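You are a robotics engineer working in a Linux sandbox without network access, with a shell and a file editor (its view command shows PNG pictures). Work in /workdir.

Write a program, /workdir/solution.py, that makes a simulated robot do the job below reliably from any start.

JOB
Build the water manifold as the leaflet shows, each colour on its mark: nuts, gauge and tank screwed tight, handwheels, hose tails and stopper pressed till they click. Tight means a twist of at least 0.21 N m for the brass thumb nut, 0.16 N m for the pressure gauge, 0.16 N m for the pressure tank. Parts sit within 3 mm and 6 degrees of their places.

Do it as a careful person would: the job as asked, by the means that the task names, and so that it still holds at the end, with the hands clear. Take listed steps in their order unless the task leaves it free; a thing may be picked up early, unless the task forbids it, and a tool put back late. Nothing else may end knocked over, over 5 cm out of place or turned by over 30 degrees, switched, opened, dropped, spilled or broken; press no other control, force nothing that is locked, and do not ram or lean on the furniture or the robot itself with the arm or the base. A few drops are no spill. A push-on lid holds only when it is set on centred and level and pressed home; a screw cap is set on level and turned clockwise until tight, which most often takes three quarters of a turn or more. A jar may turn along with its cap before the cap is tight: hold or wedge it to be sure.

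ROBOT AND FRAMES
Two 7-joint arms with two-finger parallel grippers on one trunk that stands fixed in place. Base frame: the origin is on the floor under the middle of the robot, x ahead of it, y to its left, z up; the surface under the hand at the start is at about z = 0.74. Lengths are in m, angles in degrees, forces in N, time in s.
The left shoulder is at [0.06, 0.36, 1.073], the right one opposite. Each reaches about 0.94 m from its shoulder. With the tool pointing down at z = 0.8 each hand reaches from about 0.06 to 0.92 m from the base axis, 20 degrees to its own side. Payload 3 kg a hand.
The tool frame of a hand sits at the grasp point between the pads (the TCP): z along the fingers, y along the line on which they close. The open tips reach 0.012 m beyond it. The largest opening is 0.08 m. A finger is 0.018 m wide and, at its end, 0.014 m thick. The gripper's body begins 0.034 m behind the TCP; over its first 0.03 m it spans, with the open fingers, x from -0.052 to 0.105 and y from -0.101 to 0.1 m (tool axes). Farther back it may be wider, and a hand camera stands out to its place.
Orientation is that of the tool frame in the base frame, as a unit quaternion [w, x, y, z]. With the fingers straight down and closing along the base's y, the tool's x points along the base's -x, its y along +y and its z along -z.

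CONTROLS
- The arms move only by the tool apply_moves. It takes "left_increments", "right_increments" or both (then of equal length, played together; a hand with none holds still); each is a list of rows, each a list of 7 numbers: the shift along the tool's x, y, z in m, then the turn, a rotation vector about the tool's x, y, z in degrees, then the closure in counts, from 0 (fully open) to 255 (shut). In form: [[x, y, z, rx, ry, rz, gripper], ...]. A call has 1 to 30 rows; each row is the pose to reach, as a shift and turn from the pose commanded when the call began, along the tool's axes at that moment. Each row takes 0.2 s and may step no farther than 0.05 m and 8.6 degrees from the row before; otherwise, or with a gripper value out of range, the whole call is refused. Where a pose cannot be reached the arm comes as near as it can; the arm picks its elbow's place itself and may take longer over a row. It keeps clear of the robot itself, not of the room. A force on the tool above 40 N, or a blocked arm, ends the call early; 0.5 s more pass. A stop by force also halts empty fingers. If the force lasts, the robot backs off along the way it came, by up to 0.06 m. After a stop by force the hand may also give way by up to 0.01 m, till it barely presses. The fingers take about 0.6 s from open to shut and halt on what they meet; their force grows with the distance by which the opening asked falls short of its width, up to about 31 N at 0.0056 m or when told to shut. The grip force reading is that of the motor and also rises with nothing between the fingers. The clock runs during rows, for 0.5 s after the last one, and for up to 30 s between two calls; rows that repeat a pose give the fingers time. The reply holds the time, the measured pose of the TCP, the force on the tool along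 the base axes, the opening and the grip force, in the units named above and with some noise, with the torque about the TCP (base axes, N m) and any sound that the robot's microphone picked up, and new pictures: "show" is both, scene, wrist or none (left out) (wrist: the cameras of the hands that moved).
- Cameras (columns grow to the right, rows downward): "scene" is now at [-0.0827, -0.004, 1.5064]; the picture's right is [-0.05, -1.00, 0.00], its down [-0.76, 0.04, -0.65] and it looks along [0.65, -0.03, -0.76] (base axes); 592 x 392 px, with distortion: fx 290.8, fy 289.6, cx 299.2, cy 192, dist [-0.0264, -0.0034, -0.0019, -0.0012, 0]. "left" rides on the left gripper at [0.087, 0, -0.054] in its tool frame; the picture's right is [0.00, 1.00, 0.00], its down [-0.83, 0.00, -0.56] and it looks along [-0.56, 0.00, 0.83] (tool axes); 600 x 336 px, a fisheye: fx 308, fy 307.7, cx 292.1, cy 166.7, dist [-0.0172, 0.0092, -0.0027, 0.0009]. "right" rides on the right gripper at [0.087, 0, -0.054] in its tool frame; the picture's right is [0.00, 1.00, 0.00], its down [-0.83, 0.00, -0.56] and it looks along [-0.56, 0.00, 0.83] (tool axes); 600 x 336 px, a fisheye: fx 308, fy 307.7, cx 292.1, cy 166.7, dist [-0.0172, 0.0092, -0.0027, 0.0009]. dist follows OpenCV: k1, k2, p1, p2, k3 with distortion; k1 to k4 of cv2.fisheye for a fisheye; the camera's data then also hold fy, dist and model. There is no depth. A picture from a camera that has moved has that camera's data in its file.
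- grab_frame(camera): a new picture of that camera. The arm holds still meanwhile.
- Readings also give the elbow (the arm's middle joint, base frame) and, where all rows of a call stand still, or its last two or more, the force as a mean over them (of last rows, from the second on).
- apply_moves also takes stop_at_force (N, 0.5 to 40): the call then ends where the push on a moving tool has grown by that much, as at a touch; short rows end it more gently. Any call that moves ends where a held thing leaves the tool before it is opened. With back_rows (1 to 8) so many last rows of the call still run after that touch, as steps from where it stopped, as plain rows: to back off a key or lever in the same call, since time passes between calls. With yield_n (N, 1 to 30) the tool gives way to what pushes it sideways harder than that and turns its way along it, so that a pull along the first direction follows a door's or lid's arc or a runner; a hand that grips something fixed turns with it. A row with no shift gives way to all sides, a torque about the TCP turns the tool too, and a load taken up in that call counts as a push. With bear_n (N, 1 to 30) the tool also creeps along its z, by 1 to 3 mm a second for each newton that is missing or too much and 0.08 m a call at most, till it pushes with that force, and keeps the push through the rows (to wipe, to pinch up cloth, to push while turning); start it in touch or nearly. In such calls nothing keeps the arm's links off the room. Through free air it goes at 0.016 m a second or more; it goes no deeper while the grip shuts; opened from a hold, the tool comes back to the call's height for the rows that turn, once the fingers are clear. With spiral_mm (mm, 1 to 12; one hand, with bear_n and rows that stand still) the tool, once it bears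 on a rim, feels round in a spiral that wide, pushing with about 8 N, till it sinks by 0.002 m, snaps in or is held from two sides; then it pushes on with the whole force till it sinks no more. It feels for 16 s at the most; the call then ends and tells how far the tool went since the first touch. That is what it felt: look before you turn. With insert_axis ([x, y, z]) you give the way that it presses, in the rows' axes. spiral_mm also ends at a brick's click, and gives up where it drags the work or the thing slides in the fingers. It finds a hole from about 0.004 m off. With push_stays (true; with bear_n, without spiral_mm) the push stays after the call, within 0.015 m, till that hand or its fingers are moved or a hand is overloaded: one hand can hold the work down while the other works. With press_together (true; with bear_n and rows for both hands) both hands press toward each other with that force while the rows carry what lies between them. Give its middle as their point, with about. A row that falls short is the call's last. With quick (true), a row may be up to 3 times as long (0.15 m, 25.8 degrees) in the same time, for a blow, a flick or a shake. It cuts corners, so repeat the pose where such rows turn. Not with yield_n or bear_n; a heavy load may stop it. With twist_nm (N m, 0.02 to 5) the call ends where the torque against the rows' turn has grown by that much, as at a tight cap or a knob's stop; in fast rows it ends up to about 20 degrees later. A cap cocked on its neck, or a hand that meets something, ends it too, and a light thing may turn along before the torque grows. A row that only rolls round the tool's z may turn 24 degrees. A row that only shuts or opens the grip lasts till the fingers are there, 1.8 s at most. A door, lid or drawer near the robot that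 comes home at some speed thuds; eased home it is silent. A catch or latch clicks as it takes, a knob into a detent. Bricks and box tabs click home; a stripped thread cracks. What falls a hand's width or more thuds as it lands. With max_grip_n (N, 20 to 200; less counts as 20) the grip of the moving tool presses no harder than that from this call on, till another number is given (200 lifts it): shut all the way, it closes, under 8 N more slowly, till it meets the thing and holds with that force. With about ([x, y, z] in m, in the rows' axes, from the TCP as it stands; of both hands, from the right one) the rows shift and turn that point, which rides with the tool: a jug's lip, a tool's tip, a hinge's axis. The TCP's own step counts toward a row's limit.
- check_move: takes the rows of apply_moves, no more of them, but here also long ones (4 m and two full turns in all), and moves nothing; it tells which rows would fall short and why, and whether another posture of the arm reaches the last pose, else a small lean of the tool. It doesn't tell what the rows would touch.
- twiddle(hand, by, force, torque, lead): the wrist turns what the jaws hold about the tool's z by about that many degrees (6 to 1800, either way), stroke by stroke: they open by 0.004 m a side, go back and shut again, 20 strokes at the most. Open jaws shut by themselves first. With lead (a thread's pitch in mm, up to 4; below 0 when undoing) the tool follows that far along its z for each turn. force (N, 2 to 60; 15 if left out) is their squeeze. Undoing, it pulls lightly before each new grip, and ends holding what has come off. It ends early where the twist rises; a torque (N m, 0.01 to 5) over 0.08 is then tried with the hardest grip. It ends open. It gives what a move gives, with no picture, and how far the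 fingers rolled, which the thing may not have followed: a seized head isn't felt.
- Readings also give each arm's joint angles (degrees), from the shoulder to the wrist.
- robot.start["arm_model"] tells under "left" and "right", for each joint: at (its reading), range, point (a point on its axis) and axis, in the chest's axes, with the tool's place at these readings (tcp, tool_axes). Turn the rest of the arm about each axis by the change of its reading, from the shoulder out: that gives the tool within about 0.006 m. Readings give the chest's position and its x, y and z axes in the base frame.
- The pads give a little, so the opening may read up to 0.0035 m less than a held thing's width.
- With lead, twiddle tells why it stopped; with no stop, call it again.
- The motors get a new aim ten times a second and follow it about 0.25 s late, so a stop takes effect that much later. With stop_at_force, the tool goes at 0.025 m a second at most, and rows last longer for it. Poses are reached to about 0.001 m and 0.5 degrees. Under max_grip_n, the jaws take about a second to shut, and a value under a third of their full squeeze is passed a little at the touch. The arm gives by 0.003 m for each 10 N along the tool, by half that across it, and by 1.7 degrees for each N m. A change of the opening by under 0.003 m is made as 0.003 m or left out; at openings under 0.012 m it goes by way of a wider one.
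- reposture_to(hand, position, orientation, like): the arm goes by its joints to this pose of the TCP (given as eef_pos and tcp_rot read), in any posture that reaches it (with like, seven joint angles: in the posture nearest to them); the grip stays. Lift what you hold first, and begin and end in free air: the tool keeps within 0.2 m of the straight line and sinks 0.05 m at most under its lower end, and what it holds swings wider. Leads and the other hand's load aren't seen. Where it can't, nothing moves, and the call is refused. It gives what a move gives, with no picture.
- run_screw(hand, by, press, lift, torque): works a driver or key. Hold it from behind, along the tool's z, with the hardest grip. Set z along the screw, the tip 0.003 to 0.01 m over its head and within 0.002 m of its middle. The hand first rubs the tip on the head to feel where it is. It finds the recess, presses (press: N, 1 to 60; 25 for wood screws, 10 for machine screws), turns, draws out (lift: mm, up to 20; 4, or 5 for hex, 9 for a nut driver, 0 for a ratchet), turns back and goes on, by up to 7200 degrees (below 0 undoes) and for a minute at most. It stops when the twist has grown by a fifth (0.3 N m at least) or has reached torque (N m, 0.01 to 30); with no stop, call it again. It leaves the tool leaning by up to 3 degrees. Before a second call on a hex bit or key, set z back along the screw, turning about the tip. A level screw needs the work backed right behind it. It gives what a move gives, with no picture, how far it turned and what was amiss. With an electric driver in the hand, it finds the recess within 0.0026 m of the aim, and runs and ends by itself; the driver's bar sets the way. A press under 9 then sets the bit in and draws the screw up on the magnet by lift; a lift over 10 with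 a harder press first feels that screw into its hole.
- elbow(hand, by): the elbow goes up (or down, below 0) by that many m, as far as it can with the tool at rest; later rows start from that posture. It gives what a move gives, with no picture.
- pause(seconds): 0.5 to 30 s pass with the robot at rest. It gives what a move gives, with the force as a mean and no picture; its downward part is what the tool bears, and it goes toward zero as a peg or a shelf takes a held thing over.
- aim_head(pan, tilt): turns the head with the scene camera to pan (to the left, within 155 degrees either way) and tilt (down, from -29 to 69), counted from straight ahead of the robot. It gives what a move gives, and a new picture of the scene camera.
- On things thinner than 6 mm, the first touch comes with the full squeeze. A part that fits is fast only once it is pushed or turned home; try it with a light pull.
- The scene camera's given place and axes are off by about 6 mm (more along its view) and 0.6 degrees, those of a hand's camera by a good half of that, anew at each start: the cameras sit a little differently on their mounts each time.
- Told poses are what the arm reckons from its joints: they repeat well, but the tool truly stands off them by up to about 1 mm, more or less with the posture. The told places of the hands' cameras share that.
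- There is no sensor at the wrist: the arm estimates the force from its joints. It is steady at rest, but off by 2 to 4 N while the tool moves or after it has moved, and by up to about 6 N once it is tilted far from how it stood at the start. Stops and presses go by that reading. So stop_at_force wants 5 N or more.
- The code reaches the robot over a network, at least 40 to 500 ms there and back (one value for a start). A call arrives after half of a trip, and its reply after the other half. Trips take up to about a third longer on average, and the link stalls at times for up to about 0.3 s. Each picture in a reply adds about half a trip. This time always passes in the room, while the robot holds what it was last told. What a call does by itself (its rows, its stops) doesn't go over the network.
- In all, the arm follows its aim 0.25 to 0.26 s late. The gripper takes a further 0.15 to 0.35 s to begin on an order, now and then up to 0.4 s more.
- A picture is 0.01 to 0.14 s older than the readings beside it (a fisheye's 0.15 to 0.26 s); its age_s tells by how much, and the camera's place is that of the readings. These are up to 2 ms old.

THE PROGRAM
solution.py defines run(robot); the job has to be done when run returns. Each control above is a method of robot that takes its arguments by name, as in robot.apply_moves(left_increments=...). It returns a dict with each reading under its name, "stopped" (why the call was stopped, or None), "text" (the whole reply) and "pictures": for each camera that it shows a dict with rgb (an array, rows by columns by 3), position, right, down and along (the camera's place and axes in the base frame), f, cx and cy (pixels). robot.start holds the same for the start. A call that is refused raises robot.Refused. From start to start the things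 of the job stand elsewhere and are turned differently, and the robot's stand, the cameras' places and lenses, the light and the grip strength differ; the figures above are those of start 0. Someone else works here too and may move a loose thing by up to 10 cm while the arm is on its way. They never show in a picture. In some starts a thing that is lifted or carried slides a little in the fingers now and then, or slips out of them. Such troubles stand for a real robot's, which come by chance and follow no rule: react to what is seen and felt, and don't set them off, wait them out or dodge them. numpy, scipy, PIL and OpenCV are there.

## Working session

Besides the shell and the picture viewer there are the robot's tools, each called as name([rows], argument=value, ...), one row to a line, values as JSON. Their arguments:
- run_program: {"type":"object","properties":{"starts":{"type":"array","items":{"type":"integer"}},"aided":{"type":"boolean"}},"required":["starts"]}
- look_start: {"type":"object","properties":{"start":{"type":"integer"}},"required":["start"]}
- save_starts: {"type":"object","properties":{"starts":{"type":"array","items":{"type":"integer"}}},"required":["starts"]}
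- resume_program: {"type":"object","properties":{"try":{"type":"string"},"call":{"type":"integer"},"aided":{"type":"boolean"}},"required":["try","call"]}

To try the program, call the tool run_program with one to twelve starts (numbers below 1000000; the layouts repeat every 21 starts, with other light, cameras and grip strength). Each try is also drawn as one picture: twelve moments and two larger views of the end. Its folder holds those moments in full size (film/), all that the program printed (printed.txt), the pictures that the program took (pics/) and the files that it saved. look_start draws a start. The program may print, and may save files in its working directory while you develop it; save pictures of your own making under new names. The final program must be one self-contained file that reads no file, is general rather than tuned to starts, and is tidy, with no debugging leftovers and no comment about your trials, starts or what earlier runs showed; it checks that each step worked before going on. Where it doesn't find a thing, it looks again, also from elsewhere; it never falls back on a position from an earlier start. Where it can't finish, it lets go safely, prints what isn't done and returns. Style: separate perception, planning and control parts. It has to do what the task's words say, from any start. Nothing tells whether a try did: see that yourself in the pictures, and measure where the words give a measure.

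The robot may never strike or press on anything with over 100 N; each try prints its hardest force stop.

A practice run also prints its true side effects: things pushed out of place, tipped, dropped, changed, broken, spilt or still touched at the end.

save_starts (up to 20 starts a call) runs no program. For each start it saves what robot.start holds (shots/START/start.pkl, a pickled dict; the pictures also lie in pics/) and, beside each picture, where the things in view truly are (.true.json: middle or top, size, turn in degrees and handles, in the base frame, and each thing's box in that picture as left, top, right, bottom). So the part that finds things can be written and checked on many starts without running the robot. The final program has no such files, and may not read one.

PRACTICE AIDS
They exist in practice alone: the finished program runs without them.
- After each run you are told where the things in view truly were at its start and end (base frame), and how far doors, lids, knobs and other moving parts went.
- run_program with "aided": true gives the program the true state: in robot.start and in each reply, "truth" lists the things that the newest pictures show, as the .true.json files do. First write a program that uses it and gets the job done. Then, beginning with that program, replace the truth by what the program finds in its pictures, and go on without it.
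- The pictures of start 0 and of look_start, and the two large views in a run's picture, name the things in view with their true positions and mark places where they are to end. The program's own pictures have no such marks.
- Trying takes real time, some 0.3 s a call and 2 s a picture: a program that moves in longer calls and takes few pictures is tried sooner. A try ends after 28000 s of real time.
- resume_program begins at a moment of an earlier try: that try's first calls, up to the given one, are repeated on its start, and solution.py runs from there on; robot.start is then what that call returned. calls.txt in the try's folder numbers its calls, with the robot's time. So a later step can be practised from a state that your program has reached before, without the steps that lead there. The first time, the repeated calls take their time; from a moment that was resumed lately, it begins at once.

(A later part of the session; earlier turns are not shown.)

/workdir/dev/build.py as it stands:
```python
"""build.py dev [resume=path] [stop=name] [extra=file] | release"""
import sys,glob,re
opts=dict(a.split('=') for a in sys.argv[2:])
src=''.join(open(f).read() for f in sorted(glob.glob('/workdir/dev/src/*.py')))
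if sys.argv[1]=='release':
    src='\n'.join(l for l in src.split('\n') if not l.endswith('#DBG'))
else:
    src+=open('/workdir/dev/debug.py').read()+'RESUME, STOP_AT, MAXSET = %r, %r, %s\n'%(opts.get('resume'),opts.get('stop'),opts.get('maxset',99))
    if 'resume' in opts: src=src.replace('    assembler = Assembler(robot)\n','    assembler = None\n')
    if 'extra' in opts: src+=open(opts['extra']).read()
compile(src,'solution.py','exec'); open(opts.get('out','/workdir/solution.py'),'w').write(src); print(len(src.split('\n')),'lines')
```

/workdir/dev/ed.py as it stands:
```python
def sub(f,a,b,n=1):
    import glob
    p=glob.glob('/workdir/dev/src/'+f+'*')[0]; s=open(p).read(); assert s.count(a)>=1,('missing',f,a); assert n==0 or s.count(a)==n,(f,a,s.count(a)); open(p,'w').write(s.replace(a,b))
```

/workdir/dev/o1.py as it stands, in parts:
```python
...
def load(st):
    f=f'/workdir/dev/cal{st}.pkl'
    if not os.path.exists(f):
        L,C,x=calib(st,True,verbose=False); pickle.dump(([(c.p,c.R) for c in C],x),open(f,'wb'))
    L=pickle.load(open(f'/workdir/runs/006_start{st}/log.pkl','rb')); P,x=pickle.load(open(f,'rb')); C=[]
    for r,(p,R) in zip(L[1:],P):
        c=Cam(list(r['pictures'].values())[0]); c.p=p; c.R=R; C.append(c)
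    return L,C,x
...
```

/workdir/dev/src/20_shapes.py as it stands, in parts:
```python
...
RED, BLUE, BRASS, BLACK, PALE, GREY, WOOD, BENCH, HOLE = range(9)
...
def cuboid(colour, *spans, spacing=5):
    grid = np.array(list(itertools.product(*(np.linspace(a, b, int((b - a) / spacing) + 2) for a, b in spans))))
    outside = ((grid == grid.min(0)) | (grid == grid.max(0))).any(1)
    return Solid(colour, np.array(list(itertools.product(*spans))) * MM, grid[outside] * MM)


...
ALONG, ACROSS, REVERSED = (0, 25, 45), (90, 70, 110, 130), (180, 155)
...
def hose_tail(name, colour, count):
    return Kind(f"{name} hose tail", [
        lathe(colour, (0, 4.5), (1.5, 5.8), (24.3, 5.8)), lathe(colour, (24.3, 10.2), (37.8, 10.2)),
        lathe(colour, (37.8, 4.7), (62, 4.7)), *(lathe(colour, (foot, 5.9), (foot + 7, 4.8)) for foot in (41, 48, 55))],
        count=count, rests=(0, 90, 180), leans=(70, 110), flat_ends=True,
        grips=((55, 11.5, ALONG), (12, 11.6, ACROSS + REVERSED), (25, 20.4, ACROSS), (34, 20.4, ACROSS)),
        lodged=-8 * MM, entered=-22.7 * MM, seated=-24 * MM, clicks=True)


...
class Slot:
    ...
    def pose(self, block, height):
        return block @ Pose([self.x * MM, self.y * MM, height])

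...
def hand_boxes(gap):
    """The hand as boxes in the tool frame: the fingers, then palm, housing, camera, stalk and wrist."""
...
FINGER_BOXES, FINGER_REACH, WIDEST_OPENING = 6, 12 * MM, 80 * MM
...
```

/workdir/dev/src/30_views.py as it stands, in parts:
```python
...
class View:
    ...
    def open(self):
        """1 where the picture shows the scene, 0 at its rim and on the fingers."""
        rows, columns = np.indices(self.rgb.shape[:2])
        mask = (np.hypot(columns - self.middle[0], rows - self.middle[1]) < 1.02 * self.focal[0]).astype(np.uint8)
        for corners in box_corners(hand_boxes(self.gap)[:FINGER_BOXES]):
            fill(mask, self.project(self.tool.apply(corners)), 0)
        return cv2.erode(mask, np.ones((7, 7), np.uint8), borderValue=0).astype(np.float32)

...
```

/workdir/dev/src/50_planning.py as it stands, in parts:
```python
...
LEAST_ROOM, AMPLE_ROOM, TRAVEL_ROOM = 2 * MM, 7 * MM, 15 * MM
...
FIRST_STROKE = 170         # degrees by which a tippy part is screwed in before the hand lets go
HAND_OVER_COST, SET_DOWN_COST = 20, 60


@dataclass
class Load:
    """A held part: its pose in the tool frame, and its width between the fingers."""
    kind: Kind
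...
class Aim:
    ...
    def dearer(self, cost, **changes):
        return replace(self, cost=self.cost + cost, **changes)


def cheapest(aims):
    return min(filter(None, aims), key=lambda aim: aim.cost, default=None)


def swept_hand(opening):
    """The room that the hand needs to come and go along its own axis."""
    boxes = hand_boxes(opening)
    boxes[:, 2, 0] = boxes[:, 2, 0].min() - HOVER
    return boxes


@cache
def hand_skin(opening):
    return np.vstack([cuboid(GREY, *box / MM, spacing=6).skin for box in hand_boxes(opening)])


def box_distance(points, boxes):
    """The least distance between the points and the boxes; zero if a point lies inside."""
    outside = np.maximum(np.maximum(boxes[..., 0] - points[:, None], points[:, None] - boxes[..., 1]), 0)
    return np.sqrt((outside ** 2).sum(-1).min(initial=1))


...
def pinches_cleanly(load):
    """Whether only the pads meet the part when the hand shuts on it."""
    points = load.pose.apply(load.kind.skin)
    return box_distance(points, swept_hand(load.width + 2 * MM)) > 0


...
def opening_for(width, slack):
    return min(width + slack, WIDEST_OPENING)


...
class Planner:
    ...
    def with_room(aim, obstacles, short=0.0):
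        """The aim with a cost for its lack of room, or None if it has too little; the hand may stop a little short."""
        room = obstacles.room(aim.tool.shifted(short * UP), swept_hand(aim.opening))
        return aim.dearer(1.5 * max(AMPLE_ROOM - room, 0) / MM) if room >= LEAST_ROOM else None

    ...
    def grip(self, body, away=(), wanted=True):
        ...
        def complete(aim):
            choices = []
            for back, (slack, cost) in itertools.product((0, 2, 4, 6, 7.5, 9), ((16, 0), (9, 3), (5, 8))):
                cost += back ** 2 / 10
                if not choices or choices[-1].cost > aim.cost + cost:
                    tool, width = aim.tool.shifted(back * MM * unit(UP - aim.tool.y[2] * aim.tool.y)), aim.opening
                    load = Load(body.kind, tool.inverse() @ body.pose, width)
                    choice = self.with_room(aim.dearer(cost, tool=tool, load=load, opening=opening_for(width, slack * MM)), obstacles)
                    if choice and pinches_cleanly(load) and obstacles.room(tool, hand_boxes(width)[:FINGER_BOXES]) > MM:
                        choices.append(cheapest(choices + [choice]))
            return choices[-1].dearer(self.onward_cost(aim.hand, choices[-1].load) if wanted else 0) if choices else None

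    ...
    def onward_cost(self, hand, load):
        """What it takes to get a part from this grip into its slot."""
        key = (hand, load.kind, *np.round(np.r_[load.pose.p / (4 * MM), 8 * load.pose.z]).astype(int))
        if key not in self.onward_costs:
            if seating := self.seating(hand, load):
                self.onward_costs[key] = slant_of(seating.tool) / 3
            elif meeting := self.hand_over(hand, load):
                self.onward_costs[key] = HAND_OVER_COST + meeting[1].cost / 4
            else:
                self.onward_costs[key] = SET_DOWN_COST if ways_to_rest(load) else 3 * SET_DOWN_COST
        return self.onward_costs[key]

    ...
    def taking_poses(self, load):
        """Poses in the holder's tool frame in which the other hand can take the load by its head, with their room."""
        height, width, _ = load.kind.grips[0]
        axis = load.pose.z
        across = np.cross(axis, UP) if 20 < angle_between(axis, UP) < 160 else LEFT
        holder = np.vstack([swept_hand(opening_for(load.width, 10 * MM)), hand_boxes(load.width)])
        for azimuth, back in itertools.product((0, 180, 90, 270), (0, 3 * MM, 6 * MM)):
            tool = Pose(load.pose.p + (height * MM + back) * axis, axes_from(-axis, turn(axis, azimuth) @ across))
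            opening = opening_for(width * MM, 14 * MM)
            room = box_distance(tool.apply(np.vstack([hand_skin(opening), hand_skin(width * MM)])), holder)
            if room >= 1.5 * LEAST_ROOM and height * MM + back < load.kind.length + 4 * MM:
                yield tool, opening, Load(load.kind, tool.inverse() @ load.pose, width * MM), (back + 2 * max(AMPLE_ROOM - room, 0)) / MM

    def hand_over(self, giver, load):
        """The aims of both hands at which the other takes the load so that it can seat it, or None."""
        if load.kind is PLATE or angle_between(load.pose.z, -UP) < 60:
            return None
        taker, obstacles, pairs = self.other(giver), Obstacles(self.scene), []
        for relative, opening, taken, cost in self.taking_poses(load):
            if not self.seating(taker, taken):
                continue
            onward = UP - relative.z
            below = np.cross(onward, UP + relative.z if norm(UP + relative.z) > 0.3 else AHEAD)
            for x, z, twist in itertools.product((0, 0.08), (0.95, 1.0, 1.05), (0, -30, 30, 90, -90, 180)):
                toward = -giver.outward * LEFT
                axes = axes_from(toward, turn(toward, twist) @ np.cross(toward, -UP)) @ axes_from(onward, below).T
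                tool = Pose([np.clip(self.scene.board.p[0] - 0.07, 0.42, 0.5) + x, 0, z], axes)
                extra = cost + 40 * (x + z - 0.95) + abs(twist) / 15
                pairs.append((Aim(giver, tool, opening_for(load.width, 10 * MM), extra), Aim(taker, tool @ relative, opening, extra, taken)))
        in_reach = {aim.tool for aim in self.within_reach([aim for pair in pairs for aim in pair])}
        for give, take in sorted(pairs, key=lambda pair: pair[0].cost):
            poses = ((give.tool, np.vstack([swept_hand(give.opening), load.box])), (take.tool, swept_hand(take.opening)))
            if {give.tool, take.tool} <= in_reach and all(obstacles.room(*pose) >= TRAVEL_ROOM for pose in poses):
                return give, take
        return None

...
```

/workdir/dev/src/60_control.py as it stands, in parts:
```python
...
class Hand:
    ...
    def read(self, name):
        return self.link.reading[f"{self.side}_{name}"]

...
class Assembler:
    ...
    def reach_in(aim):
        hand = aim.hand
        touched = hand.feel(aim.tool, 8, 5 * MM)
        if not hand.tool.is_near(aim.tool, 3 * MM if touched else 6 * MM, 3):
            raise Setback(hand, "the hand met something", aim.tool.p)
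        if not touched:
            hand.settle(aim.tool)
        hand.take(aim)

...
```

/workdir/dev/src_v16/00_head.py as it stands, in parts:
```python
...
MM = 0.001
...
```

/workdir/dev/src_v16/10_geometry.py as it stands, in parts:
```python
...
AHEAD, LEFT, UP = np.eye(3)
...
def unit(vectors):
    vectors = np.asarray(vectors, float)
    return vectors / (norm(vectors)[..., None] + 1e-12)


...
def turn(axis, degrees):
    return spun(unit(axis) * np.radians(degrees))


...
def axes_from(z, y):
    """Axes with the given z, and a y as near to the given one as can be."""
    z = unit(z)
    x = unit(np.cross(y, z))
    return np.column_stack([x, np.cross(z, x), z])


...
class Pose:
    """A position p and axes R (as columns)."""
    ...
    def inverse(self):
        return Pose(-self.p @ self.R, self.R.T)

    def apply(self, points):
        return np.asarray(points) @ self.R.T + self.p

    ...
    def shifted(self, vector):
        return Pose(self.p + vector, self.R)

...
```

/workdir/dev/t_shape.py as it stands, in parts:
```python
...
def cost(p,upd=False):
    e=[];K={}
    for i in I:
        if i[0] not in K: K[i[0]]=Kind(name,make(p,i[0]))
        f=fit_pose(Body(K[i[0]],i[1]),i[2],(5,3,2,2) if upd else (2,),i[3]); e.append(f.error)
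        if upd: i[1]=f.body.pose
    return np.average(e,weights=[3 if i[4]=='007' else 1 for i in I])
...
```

```bash
cd /workdir; export OMP_NUM_THREADS=1; kill -- -$(cat /tmp/bash_jobs.1000/3bb383b0a48f/pid); cat > /tmp/e5.py <<'EOF'
exec(open('/workdir/dev/ed.py').read())
sub('50','''@cache
def hand_skin(opening):
    return np.vstack([cuboid(GREY, *box / MM, spacing=6).skin for box in hand_boxes(opening)])
''','''def gripping_hand(width, opening):
    """The boxes of an open hand, and those of its fingers when they are shut on this width."""
    return np.vstack([hand_boxes(width)[:FINGER_BOXES], hand_boxes(opening)])


@cache
def hand_skin(width, opening):
    return np.vstack([cuboid(GREY, *box / MM, spacing=5 if i < 2 * FINGER_BOXES else 12).skin
                      for i, box in enumerate(gripping_hand(width, opening))])
''')
sub('50','''    outside = np.maximum(np.maximum(boxes[..., 0] - points[:, None], points[:, None] - boxes[..., 1]), 0)
    return np.sqrt((outside ** 2).sum(-1).min(initial=1))
''','''    squares = np.zeros((len(boxes), len(points)))
    for values, (low, high) in zip(points.T, boxes.transpose(1, 2, 0)[..., None]):
        squares += (values - np.minimum(np.maximum(values, low), high)) ** 2
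    return np.sqrt(squares.min(initial=1))
''')
s=open('/workdir/dev/src/50_planning.py').read()
a=s.index("        holder = np.vstack([swept_hand"); b=s.index("    def hand_over(self, giver")
s=s[:a]+'''        holder = np.vstack([hand_boxes(load.width)[:FINGER_BOXES], swept_hand(opening_for(load.width, 10 * MM))])
        opening = opening_for(width * MM, 14 * MM)
        for azimuth in (0, 180, 90, 270):
            for back in np.arange(0, min(load.kind.length + 4 * MM - height * MM, 7 * MM), 3 * MM):
                tool = Pose(load.pose.p + (height * MM + back) * axis, axes_from(-axis, turn(axis, azimuth) @ across))
                room = box_distance(tool.apply(hand_skin(width * MM, opening)), holder)
                if room >= 1.5 * LEAST_ROOM:
                    yield tool, opening, Load(load.kind, tool.inverse() @ load.pose, width * MM), (back + 2 * max(AMPLE_ROOM - room, 0)) / MM
                if room >= AMPLE_ROOM:
                    break

'''+s[b:]
open('/workdir/dev/src/50_planning.py','w').write(s)
sub('50','''"""Poses in the holder's tool frame in which the other hand can take the load by its head, with their room."""''','''"""Poses in the holder's tool frame in which the other hand can take the load by its head, with their cost."""''')
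EOF
python3 /tmp/e5.py; (timeout 500 python3 -u dev/t_plan.py q 0 1 3 4 > /tmp/p1.txt 2>&1 &) ; timeout 280 python3 -u dev/t_plan.py v 9 | cut -c1-330; cat /tmp/p1.txt | cut -c1-300
```

```text
== 9
  blue cartridge   0.4s pick  t0 slant 0 R (0.59 -0.50 0.795) spin 15 tilt 0 open 27 cost 5 | seat R (0.58 -0.10 0.820) spin 60 tilt 0 open 25 cost 1
  blue cartridge   0.3s pick  t0 slant 0 R (0.50 -0.59 0.794) spin -0 tilt 0 open 27 cost 6 | seat R (0.58 -0.15 0.820) spin 50 tilt 0 open 25 cost 1
  red cartridge    0.3s pick  t0 slant 0 L (0.64 0.10 0.793) spin -45 tilt 0 open 27 cost 5 | seat L (0.58 -0.20 0.820) spin -64 tilt 0 open 25 cost 7
  red cartridge    0.5s pick  t0 slant 0 R (0.49 0.14 0.794) spin 75 tilt 0 open 27 cost 11 | seat R (0.58 -0.26 0.820) spin 36 tilt 0 open 25 cost 1
  keeper plate     0.3s pick  t0 slant 7 R (0.48 -0.18 0.767) spin 90 tilt 7 open 48 cost 12 | seat R (0.58 -0.18 0.817) spin 90 tilt 7 open 46 cost 6
  thumb nut        0.8s pick  t0 slant 0 L (0.54 0.27 0.755) spin -75 tilt 0 open 45 cost 5 | seat L (0.58 -0.04 0.833) spin -107 tilt 0 open 43 cost 2
  thumb nut        0.3s pick  t0 slant 0 R (0.57 -0.59 0.764) spin 0 tilt 0 open 45 cost 4 | seat R (0.59 -0.31 0.833) spin 29 tilt 0 open 43 cost 1
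  blue hose tail   4.2s pick  t90 slant 90 R (0.64 -0.56 0.764) spin 50 tilt 0 open 36 cost 31 | over R (0.50 0.00 0.950) spin 90 tilt 45 open 30 cost 10 > L (0.50 0.02 0.966) spin 90 tilt 45 open 26 cost 10 | seat L (0.64 -0.10 0.837) spin 27 tilt 0 open 26 cost 4
  blue hose tail   2.3s pick  t90 slant 70 R (0.47 -0.35 0.767) spin -105 tilt 20 open 28 cost 35 | over R (0.50 0.00 0.950) spin 90 tilt 35 open 22 cost 0 > L (0.50 0.03 0.981) spin -90 tilt 35 open 26 cost 0 | seat L (0.64 -0.15 0.831) spin -150 tilt 0 open 26 cost 5
  red hose tail    4.1s pick  t89 slant 90 L (0.57 0.06 0.765) spin -122 tilt 1 open 36 cost 30 | over L (0.50 0.00 0.950) spin -90 tilt 45 open 30 cost 8 > R (0.50 -0.02 0.965) spin -90 tilt 45 open 26 cost 8 | seat R (0.64 -0.20 0.837) spin -51 tilt 0 open 26 cost 1
      path leaves the reach left [0.52 0.12 0.79] [0.5  0.   0.95] [0 0 0 0 0 0 1 1 1 1 1 1 1 1 1 1 1] [  31.   20.    0.  129.   21.   32. -205.]
  blanking stopper 5.4s pick  t79 slant 79 L (0.71 0.29 0.755) spin -30 tilt 0 open 37 cost 69 | rest t79 L (0.51 0.13 0.764) spin -45 tilt 0 open 31 cost 1 | pick  t79 slant 90 L (0.52 0.12 0.765) spin 135 tilt 11 open 28 cost 37 | over L (0.50 0.00 0.950) spin -90 tilt 45 open 22 cost 3 > R (0.50 -0.03 0.964) spin -90 tilt 45 
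  blue handwheel   1.4s pick  t0 slant 0 R (0.75 -0.53 0.764) spin -75 tilt 0 open 49 cost 6 | seat R (0.58 -0.10 0.843) spin -27 tilt 0 open 47 cost 1
  blue handwheel   1.2s pick  t0 slant 0 R (0.44 -0.51 0.768) spin -15 tilt 0 open 49 cost 9 | seat R (0.58 -0.15 0.847) spin 46 tilt 0 open 47 cost 1
  red handwheel    1.2s pick  t0 slant 0 L (0.74 0.17 0.764) spin -0 tilt 0 open 49 cost 7 | seat L (0.58 -0.20 0.843) spin -44 tilt 0 open 47 cost 7
  red handwheel    0.8s pick  t40 slant 25 L (0.77 0.23 0.763) spin -12 tilt 17 open 49 cost 20 | seat L (0.58 -0.25 0.844) spin -63 tilt 25 open 47 cost 12
  pressure gauge   9.8s pick  t66 slant 90 R (0.78 -0.10 0.756) spin -175 tilt 24 open 33 cost 80 | rest t90 R (0.48 0.00 0.775) spin 180 tilt 0 open 27 cost 1 | pick  t90 slant 90 R (0.48 0.00 0.770) spin -0 tilt 0 open 33 cost 24 | over R (0.50 0.00 0.950) spin 90 tilt 45 open 27 cost 0 > L (0.50 0.02 0.973) spin 90 tilt 45 op
  pressure tank    5.1s pick  t91 slant 91 R (0.73 -0.24 0.774) spin 132 tilt 0 open 66 cost 64 | rest t90 R (0.54 0.06 0.774) spin -45 tilt 1 open 60 cost 11 | pick  t90 slant 90 L (0.54 0.06 0.774) spin -45 tilt 0 open 66 cost 26 | over L (0.50 0.00 0.950) spin -90 tilt 45 open 60 cost 0 > R (0.50 -0.02 0.971) spin -90 tilt 45
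   {'ho': 6, 'relay': 3, 'fail': [], 'rows': 657} 38s
== 0
  blue hose tail   2.3s pick  t90 slant 110 R (0.55 -0.38 0.767) spin 49 tilt 20 open 28 cost 36 | over R (0.47 0.00 0.950) spin -90 tilt 55 open 22 cost 0 > L (0.47 0.04 0.969) spin -90 tilt 55 open 26 cost 0 | seat L (0.59 0.07 0.831) spin -165 tilt 0 open 26 cost 1
  blue hose tail   4.2s pick pressure tank t92 slant 92 R (0.69 -0.35 0.774) spin 35 tilt 0 open 66 cost 4 | rest t90 R (0.49 -0.28 0.774) spin 90 tilt 2 open 60 cost 7 | pick  t90 slant 90 R (0.66 -0.37 0.763) spin -74 tilt 0 open 28 cost 29 | over R (0.47 0.00 0.950) spin 90 tilt 45 open 22 cost 0
  blue handwheel   1.8s pick  t41 slant 0 R (0.36 -0.06 0.764) spin -164 tilt 41 open 49 cost 16 | seat R (0.52 0.01 0.846) spin 83 tilt 0 open 47 cost 1
   {'ho': 5, 'relay': 1, 'fail': [], 'rows': 559} 25s
== 1
```

```bash
cd /workdir; export OMP_NUM_THREADS=1; pkill -f t_plan.py; cat /tmp/p1.txt | cut -c1-300 | tail -12; python3 - <<'EOF'
exec(open('/workdir/dev/ed.py').read())
sub('50','HAND_OVER_COST + meeting[1].cost / 4','HAND_OVER_COST + meeting[1].cost')
sub('20','(25, 20.4, ACROSS), (34, 20.4, ACROSS))','(24, 20.4, ACROSS), (29, 20.4, ACROSS), (34, 20.4, ACROSS))')
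EOF
(timeout 560 python3 -u dev/t_plan.py q 1 3 4 5 6 7 > /tmp/p1.txt 2>&1 &) ; timeout 560 python3 -u dev/t_plan.py q 9 10 13 15 16 11 12 14 > /tmp/p2.txt 2>&1;  cat /tmp/p1.txt /tmp/p2.txt | grep "==\|NO\|rest\|PUSH\|fail\|Error" | sed 's/ spin [-0-9]*//g; s/ open [0-9]*//g; s/([-0-9. ]*)//g' | cut -c1-260
```

```text
  blue hose tail   4.2s pick pressure tank t92 slant 92 R (0.69 -0.35 0.774) spin 35 tilt 0 open 66 cost 4 | rest t90 R (0.49 -0.28 0.774) spin 90 tilt 2 open 60 cost 7 | pick  t90 slant 90 R (0.66 -0.37 0.763) spin -74 tilt 0 open 28 cost 29 | over R (0.47 0.00 0.950) spin 90 tilt 45 open 22 cost 0
  blue handwheel   1.8s pick  t41 slant 0 R (0.36 -0.06 0.764) spin -164 tilt 41 open 49 cost 16 | seat R (0.52 0.01 0.846) spin 83 tilt 0 open 47 cost 1
   {'ho': 5, 'relay': 1, 'fail': [], 'rows': 559} 25s
== 1
      path leaves the reach right [ 0.54 -0.4   1.22] [ 0.39 -0.25  0.83] [1 1 1 1 1 1 1 1 1 1 1 1 0 0 0 0 1 1] [  11.  -21.    0.  163.  -14.   30. -200.]
      path leaves the reach right [ 0.4  -0.26  0.79] [0.49 0.   0.95] [1 1 1 0 0 0 0 0 0 1 1 1 1 1 1 1 1 1 1] [ 34.   3.   0. 152.  54.  14. 116.]
      path leaves the reach left [0.4  0.32 0.79] [0.49 0.   0.95] [1 0 0 0 0 1 1 1 1 1 1 1 1 1] [  25.    3.    0.  154.   48.   22. -199.]
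  red handwheel    1.7s pick  t35 slant 25 L (0.39 0.15 0.761) spin 13 tilt 12 open 49 cost 20 | seat L (0.55 -0.05 0.844) spin 44 tilt 25 open 47 cost 6
   {'ho': 5, 'relay': 0, 'fail': [], 'rows': 532} 30s
== 3
  blue cartridge   1.2s pick  t81 slant 81 R (0.45 -0.41 0.755) spin -93 tilt 0 open 32 cost 32 | over R (0.42 0.00 0.950) spin 90 tilt 41 open 33 cost 0 > L (0.42 0.02 0.974) spin -90 tilt 41 open 25 cost 0 | seat L (0.43 0.07 0.820) spin -150 tilt 0 open 25 cost 0
  red cartridge    0.5s pick  t0 slant 25 L (0.32 0.43 0.796) spin -135 tilt 25 open 27 cost 20 | seat L (0.43 -0.04 0.822) spin -138 tilt 25 open 25 cost 7
== 1
   {'ho': 5, 'relay': 0, 'fail': [], 'rows': 523} 43s
== 3
  blanking stopper 3.2s pick  t81 slant 81 R  tilt 15 cost 88 | rest t79 R  tilt 2 cost 2 | pick  t79 slant 79 R  tilt 0 cost 39 | over R  tilt 40 cost 10 > L  tilt 40 cost 10 | seat L  tilt 0 cost 2
   {'ho': 6, 'relay': 1, 'fail': [], 'rows': 603} 32s
== 4
  red hose tail    8.5s pick  t89 slant 89 L  tilt 0 cost 68 | rest t90 L  tilt 1 cost 2 | pick  t90 slant 90 L  tilt 0 cost 27 | over L  tilt 45 cost 0 > R  tilt 45 cost 0 | seat R  tilt 0 cost 1
  pressure tank    5.1s pick  t90 slant 90 R  tilt 0 cost 63 | rest t90 R  tilt 0 cost 6 | pick  t90 slant 90 L  tilt 0 cost 26 | over L  tilt 45 cost 0 > R  tilt 45 cost 0 | seat R  tilt 0 cost 2
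   {'ho': 6, 'relay': 2, 'fail': [], 'rows': 585} 36s
== 5
  blue hose tail   1.7s NO GRIP
  blue handwheel   1.2s pick  t41 slant 45 R  tilt 11 cost 73 | rest t0 R  tilt 45 cost 11 | pick  t0 slant 0 R  tilt 0 cost 3 | seat R  tilt 0 cost 2
   {'ho': 4, 'relay': 1, 'fail': ['blue hose tail'], 'rows': 515} 22s
== 6
  thumb nut        1.8s pick  t46 slant 45 R  tilt 11 cost 75 | rest t0 R  tilt 45 cost 11 | pick  t0 slant 0 R  tilt 0 cost 5 | seat R  tilt 0 cost 2
  pressure tank    8.9s PUSH 6s R  tilt 15 cost 7 by [ -2.28 -87.97   0.  ] yaw 89>89 | pick  t90 slant 90 R  tilt 15 cost 31 | over R  tilt 45 cost 0 > L  tilt 45 cost 0 | seat L  tilt 0 cost 0
   {'ho': 5, 'relay': 1, 'fail': [], 'rows': 550} 31s
== 7
   {'ho': 6, 'relay': 0, 'fail': [], 'rows': 603} 25s
== 9
  blanking stopper 6.7s pick  t79 slant 79 L  tilt 0 cost 69 | rest t79 L  tilt 0 cost 1 | pick  t79 slant 90 L  tilt 11 cost 39 | over L  tilt 45 cost 3 > R  tilt 45 cost 3 | seat R  tilt 0 cost 1
  pressure gauge   10.2s pick  t66 slant 90 R  tilt 24 cost 80 | rest t90 R  tilt 0 cost 1 | pick  t90 slant 90 R  tilt 0 cost 24 | over R  tilt 45 cost 0 > L  tilt 45 cost 0 | seat L  tilt 0 cost 2
  pressure tank    5.3s pick  t91 slant 91 R  tilt 0 cost 64 | rest t90 R  tilt 1 cost 11 | pick  t90 slant 90 L  tilt 0 cost 26 | over L  tilt 45 cost 0 > R  tilt 45 cost 0 | seat R  tilt 0 cost 2
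   {'ho': 6, 'relay': 3, 'fail': [], 'rows': 657} 48s
== 10
  blue hose tail   4.5s pick  t90 slant 90 R  tilt 15 cost 72 | rest t90 R  tilt 0 cost 4 | pick  t90 slant 90 L  tilt 0 cost 37 | over L  tilt 45 cost 0 > R  tilt 45 cost 0 | seat R  tilt 0 cost 1
  blanking stopper 4.7s pick  t79 slant 79 L  tilt 0 cost 69 | rest t79 L  tilt 0 cost 0 | pick  t79 slant 90 L  tilt 11 cost 38 | over L  tilt 45 cost 3 > R  tilt 45 cost 3 | seat R  tilt 0 cost 1
   {'ho': 7, 'relay': 2, 'fail': [], 'rows': 636} 36s
== 13
   {'ho': 4, 'relay': 0, 'fail': [], 'rows': 512} 27s
== 15
  blue hose tail   8.4s pick  t90 slant 70 R  tilt 20 cost 77 | rest t90 R  tilt 20 cost 6 | pick  t90 slant 90 L  tilt 0 cost 27 | over L  tilt 45 cost 0 > R  tilt 45 cost 0 | seat R  tilt 0 cost 1
  pressure tank    4.3s pick  t92 slant 92 R  tilt 0 cost 63 | rest t90 R  tilt 2 cost 5 | pick  t90 slant 90 L  tilt 15 cost 30 | over L  tilt 45 cost 0 > R  tilt 45 cost 0 | seat R  tilt 0 cost 2
   {'ho': 5, 'relay': 2, 'fail': [], 'rows': 601} 36s
== 16
  blanking stopper 1.8s pick  t79 slant 110 L  tilt 31 cost 87 | rest t79 L  tilt 31 cost 8 | pick  t79 slant 79 L  tilt 0 cost 39 | over L  tilt 40 cost 10 > R  tilt 40 cost 10 | seat R  tilt 0 cost 1
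  blue handwheel   1.1s pick  t41 slant 41 R  tilt 10 cost 73 | rest t0 R  tilt 41 cost 10 | pick  t0 slant 0 R  tilt 0 cost 3 | seat R  tilt 0 cost 1
   {'ho': 7, 'relay': 2, 'fail': [], 'rows': 627} 27s
== 11
   {'ho': 5, 'relay': 0, 'fail': [], 'rows': 542} 17s
== 12
  pressure tank    10.9s PUSH 7s R  tilt 0 cost 3 by [ 18.84 -54.85   0.  ] yaw 109>109 | pick  t90 slant 130 R  tilt 40 cost 40 | over R  tilt 65 cost 1 > L  tilt 65 cost 1 | seat L  tilt 0 cost 5
   {'ho': 5, 'relay': 0, 'fail': [], 'rows': 552} 33s
== 14
   {'ho': 6, 'relay': 0, 'fail': [], 'rows': 576} 33s
```

```bash
cd /workdir; export OMP_NUM_THREADS=1; python3 dev/t_why.py "[(5,'blue hose tail',(0.315,-0.386))]"; awk '$1>=423 && $1<=434' runs/017_start5/calls.log | cut -c1-260
```

```text
== 5 blue hose tail [ 0.32 -0.39  0.75] tilt 99 yaw -135 low -0.5 under []
  poses 580 in reach 117
   room -1.6 r 130 34 12 7.5 True -2.3
   room -1.7 r 110 11 12 7.5 True -1.7
   room -3.2 r 130 31 20 2 True -3.2
   room -100.1 r 70 41 12 0 False -18.3
   room -102.8 r 70 41 12 0 False -18.3
  -> None
423 938.0 2146 r apply_moves 6 {} [0.3038, -0.4567, 0.9521] spin 0.0 tilt 20.1 gap 0.0306 F [-0.2, 0.0, -0.4] T [0.11, 0.0, -0.01] q [-23.6, -29.6, 6.2, 164.5, -3.5, 64.1, -16.6] elb [-0.014, -0.318, 1.3879]  []
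425 942.8 2155 r apply_moves 8 {} [0.3372, -0.3636, 0.8339] spin 42.9 tilt 11.5 gap 0.0276 F [-0.1, -1.5, 3.1] T [0.15, -0.03, 0.06] q [-12.1, -8.5, 13.7, 172.0, -13.5, 25.4, -29.0] elb [0.096, -0.3481, 1.397]  []
427 946.1 2159 r apply_moves 3 {} [0.3368, -0.3637, 0.9609] spin 42.9 tilt 11.2 gap 0.0276 F [1.1, -0.2, 0.1] T [-0.03, 0.03, -0.04] q [-4.7, -36.3, 8.9, 168.6, -2.6, 55.8, -39.1] elb [-0.06, -0.3369, 1.3761]  []
428 947.3 2160 r reposture_to 0 {'position': [0.3361793634749512, -0.36306691814076747, 0.96], 'orientation': [-0.0859053865961385, -0.3809141540221284, 0.919923571614276, -0.03557097423192446], 'like': [3.1420446226832417, -36.31952687616363, 0.0, 169.0482408
430 949.3 2163 r apply_moves 6 {} [0.3302, -0.3675, 0.8084] spin 45.1 tilt 10.9 gap 0.0276 F [0.6, -0.7, 1.4] T [0.11, -0.06, -0.19] q [-5.1, -2.0, 2.1, 172.3, -25.0, 18.7, -23.9] elb [0.1307, -0.3631, 1.3919]  []
431 951.7 2165 r apply_moves 9 {'stop_at_force': 9} [0.3269, -0.3738, 0.7649] spin 45.1 tilt 10.7 gap 0.0276 F [1.2, -0.1, 0.8] T [-0.14, 0.22, 0.18] q [-4.1, 11.1, -5.5, 168.2, -46.9, 10.4, -7.9] elb [0.2, -0.378, 1.3668]  []
432 952.8 2166 r apply_moves 2 {} [0.3262, -0.3738, 0.7641] spin 45.1 tilt 10.7 gap 0.0276 F [1.4, -0.3, 0.7] T [-0.1, 0.28, 0.03] q [-3.9, 11.3, -5.7, 168.2, -47.3, 10.2, -7.5] elb [0.2011, -0.378, 1.3669]  []
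433 954.2 2168 r apply_moves 2 {'max_grip_n': 200} [0.3262, -0.3738, 0.7641] spin 45.1 tilt 10.7 gap 0.0105 F [1.2, -0.4, 0.7] T [-0.09, 0.25, 0.02] q [-3.9, 11.3, -5.8, 168.2, -47.3, 10.2, -7.5] elb [0.2011, -0.378, 1.3669]  []
434 955.6 2171 r apply_moves 4 {} [0.3252, -0.3741, 0.7941] spin 45.1 tilt 10.8 gap 0.0105 F [0.4, 0.9, 0.1] T [-0.22, -0.08, -0.15] q [-6.9, 2.0, 0.4, 171.9, -32.8, 15.4, -19.3] elb [0.153, -0.3709, 1.3862]  []
```

View /workdir/v/a.png

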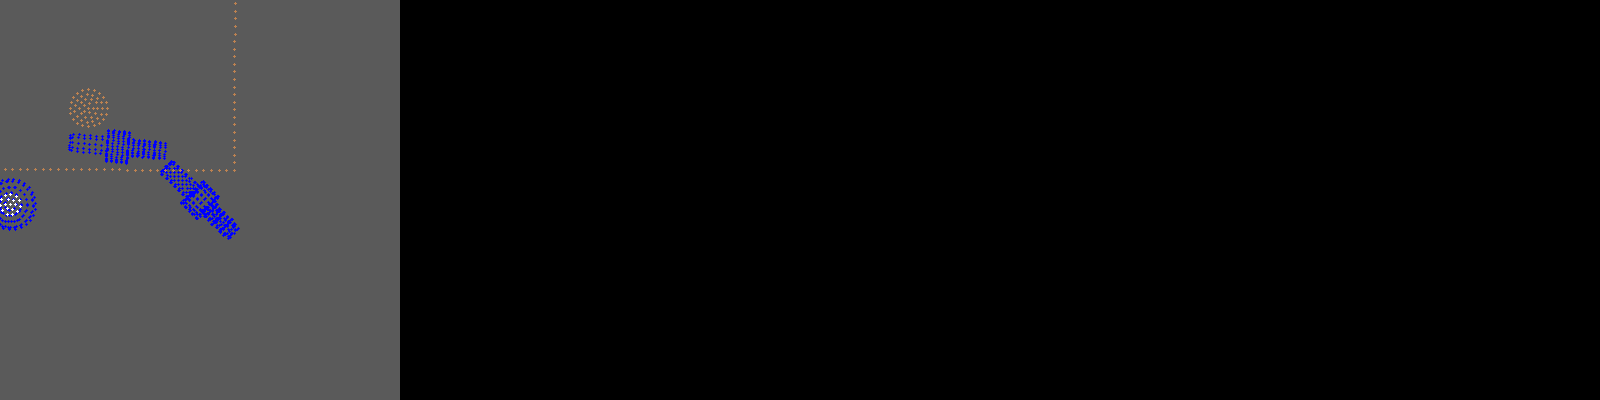

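```bash
cd /workdir; export OMP_NUM_THREADS=1; python3 - <<'EOF'
exec(open('/workdir/dev/ed.py').read())
sub('50','''            for back, (slack, cost) in itertools.product((0, 2, 4, 6, 7.5, 9), ((16, 0), (9, 3), (5, 8))):
                cost += back ** 2 / 10
                if not choices or choices[-1].cost > aim.cost + cost:
                    tool, width = aim.tool.shifted(back * MM * unit(UP - aim.tool.y[2] * aim.tool.y)), aim.opening
                    load = Load(body.kind, tool.inverse() @ body.pose, width)
                    choice = self.with_room(aim.dearer(cost, tool=tool, load=load, opening=opening_for(width, slack * MM)), obstacles)
                    if choice and pinches_cleanly(load) and obstacles.room(tool, hand_boxes(width)[:FINGER_BOXES]) > MM:
                        choices.append(cheapest(choices + [choice]))
''','''            for (back, short, cost), (slack, extra) in itertools.product(GRIP_DEPTHS, GRIP_SLACKS):
                if not choices or choices[-1].cost > aim.cost + cost + extra:
                    tool, width = aim.tool.shifted(back * MM * unit(UP - aim.tool.y[2] * aim.tool.y)), aim.opening
                    load = Load(body.kind, tool.inverse() @ body.pose, width)
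                    choice = aim.dearer(cost + extra, tool=tool, load=load, opening=opening_for(width, slack * MM))
                    choice = self.with_room(choice, obstacles, short * MM)
                    shut = tool.shifted(short * MM * UP), hand_boxes(width)[:FINGER_BOXES]
                    if choice and pinches_cleanly(load) and obstacles.room(*shut) > MM:
                        choices.append(cheapest(choices + [choice]))
''')
sub('50','''HAND_OVER_COST, SET_DOWN_COST = 20, 60
''','''HAND_OVER_COST, SET_DOWN_COST = 20, 60

# By how many mm a grip is raised, by how many more the fingertips may be stopped by what lies beneath, and the cost.
GRIP_DEPTHS = ((0, 0, 0), (2, 0, 0.4), (4, 0, 1.6), (6, 0, 3.6), (7.5, 0, 5.6), (9, 0, 8), (9, 2.5, 70))
GRIP_SLACKS = ((16, 0), (9, 3), (5, 8))   # by how many mm the fingers open wider than the part, and the cost
''')
EOF
timeout 560 python3 -u dev/t_plan.py q 5 | sed 's/ spin [-0-9]*//g; s/ open [0-9]*//g; s/([-0-9. ]*)//g' | cut -c1-260; python3 - <<'EOF'
s=open('/workdir/dev/debug.py').read()
print('hands' in s)
EOF
python3 dev/build.py dev maxset=10
```

```text
== 5
  blue handwheel   1.1s pick  t41 slant 45 R  tilt 11 cost 73 | rest t0 R  tilt 45 cost 11 | pick  t0 slant 0 R  tilt 0 cost 3 | seat R  tilt 0 cost 2
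   {'ho': 5, 'relay': 1, 'fail': [], 'rows': 581} 24s
True
2337 lines
```

```bash
cd /workdir; python3 - <<'EOF'
exec(open('/workdir/dev/ed.py').read())
sub('60','3 * MM if touched else 6 * MM','4 * MM if touched else 6 * MM')
EOF
python3 dev/build.py dev maxset=10
```

```text
2337 lines
```

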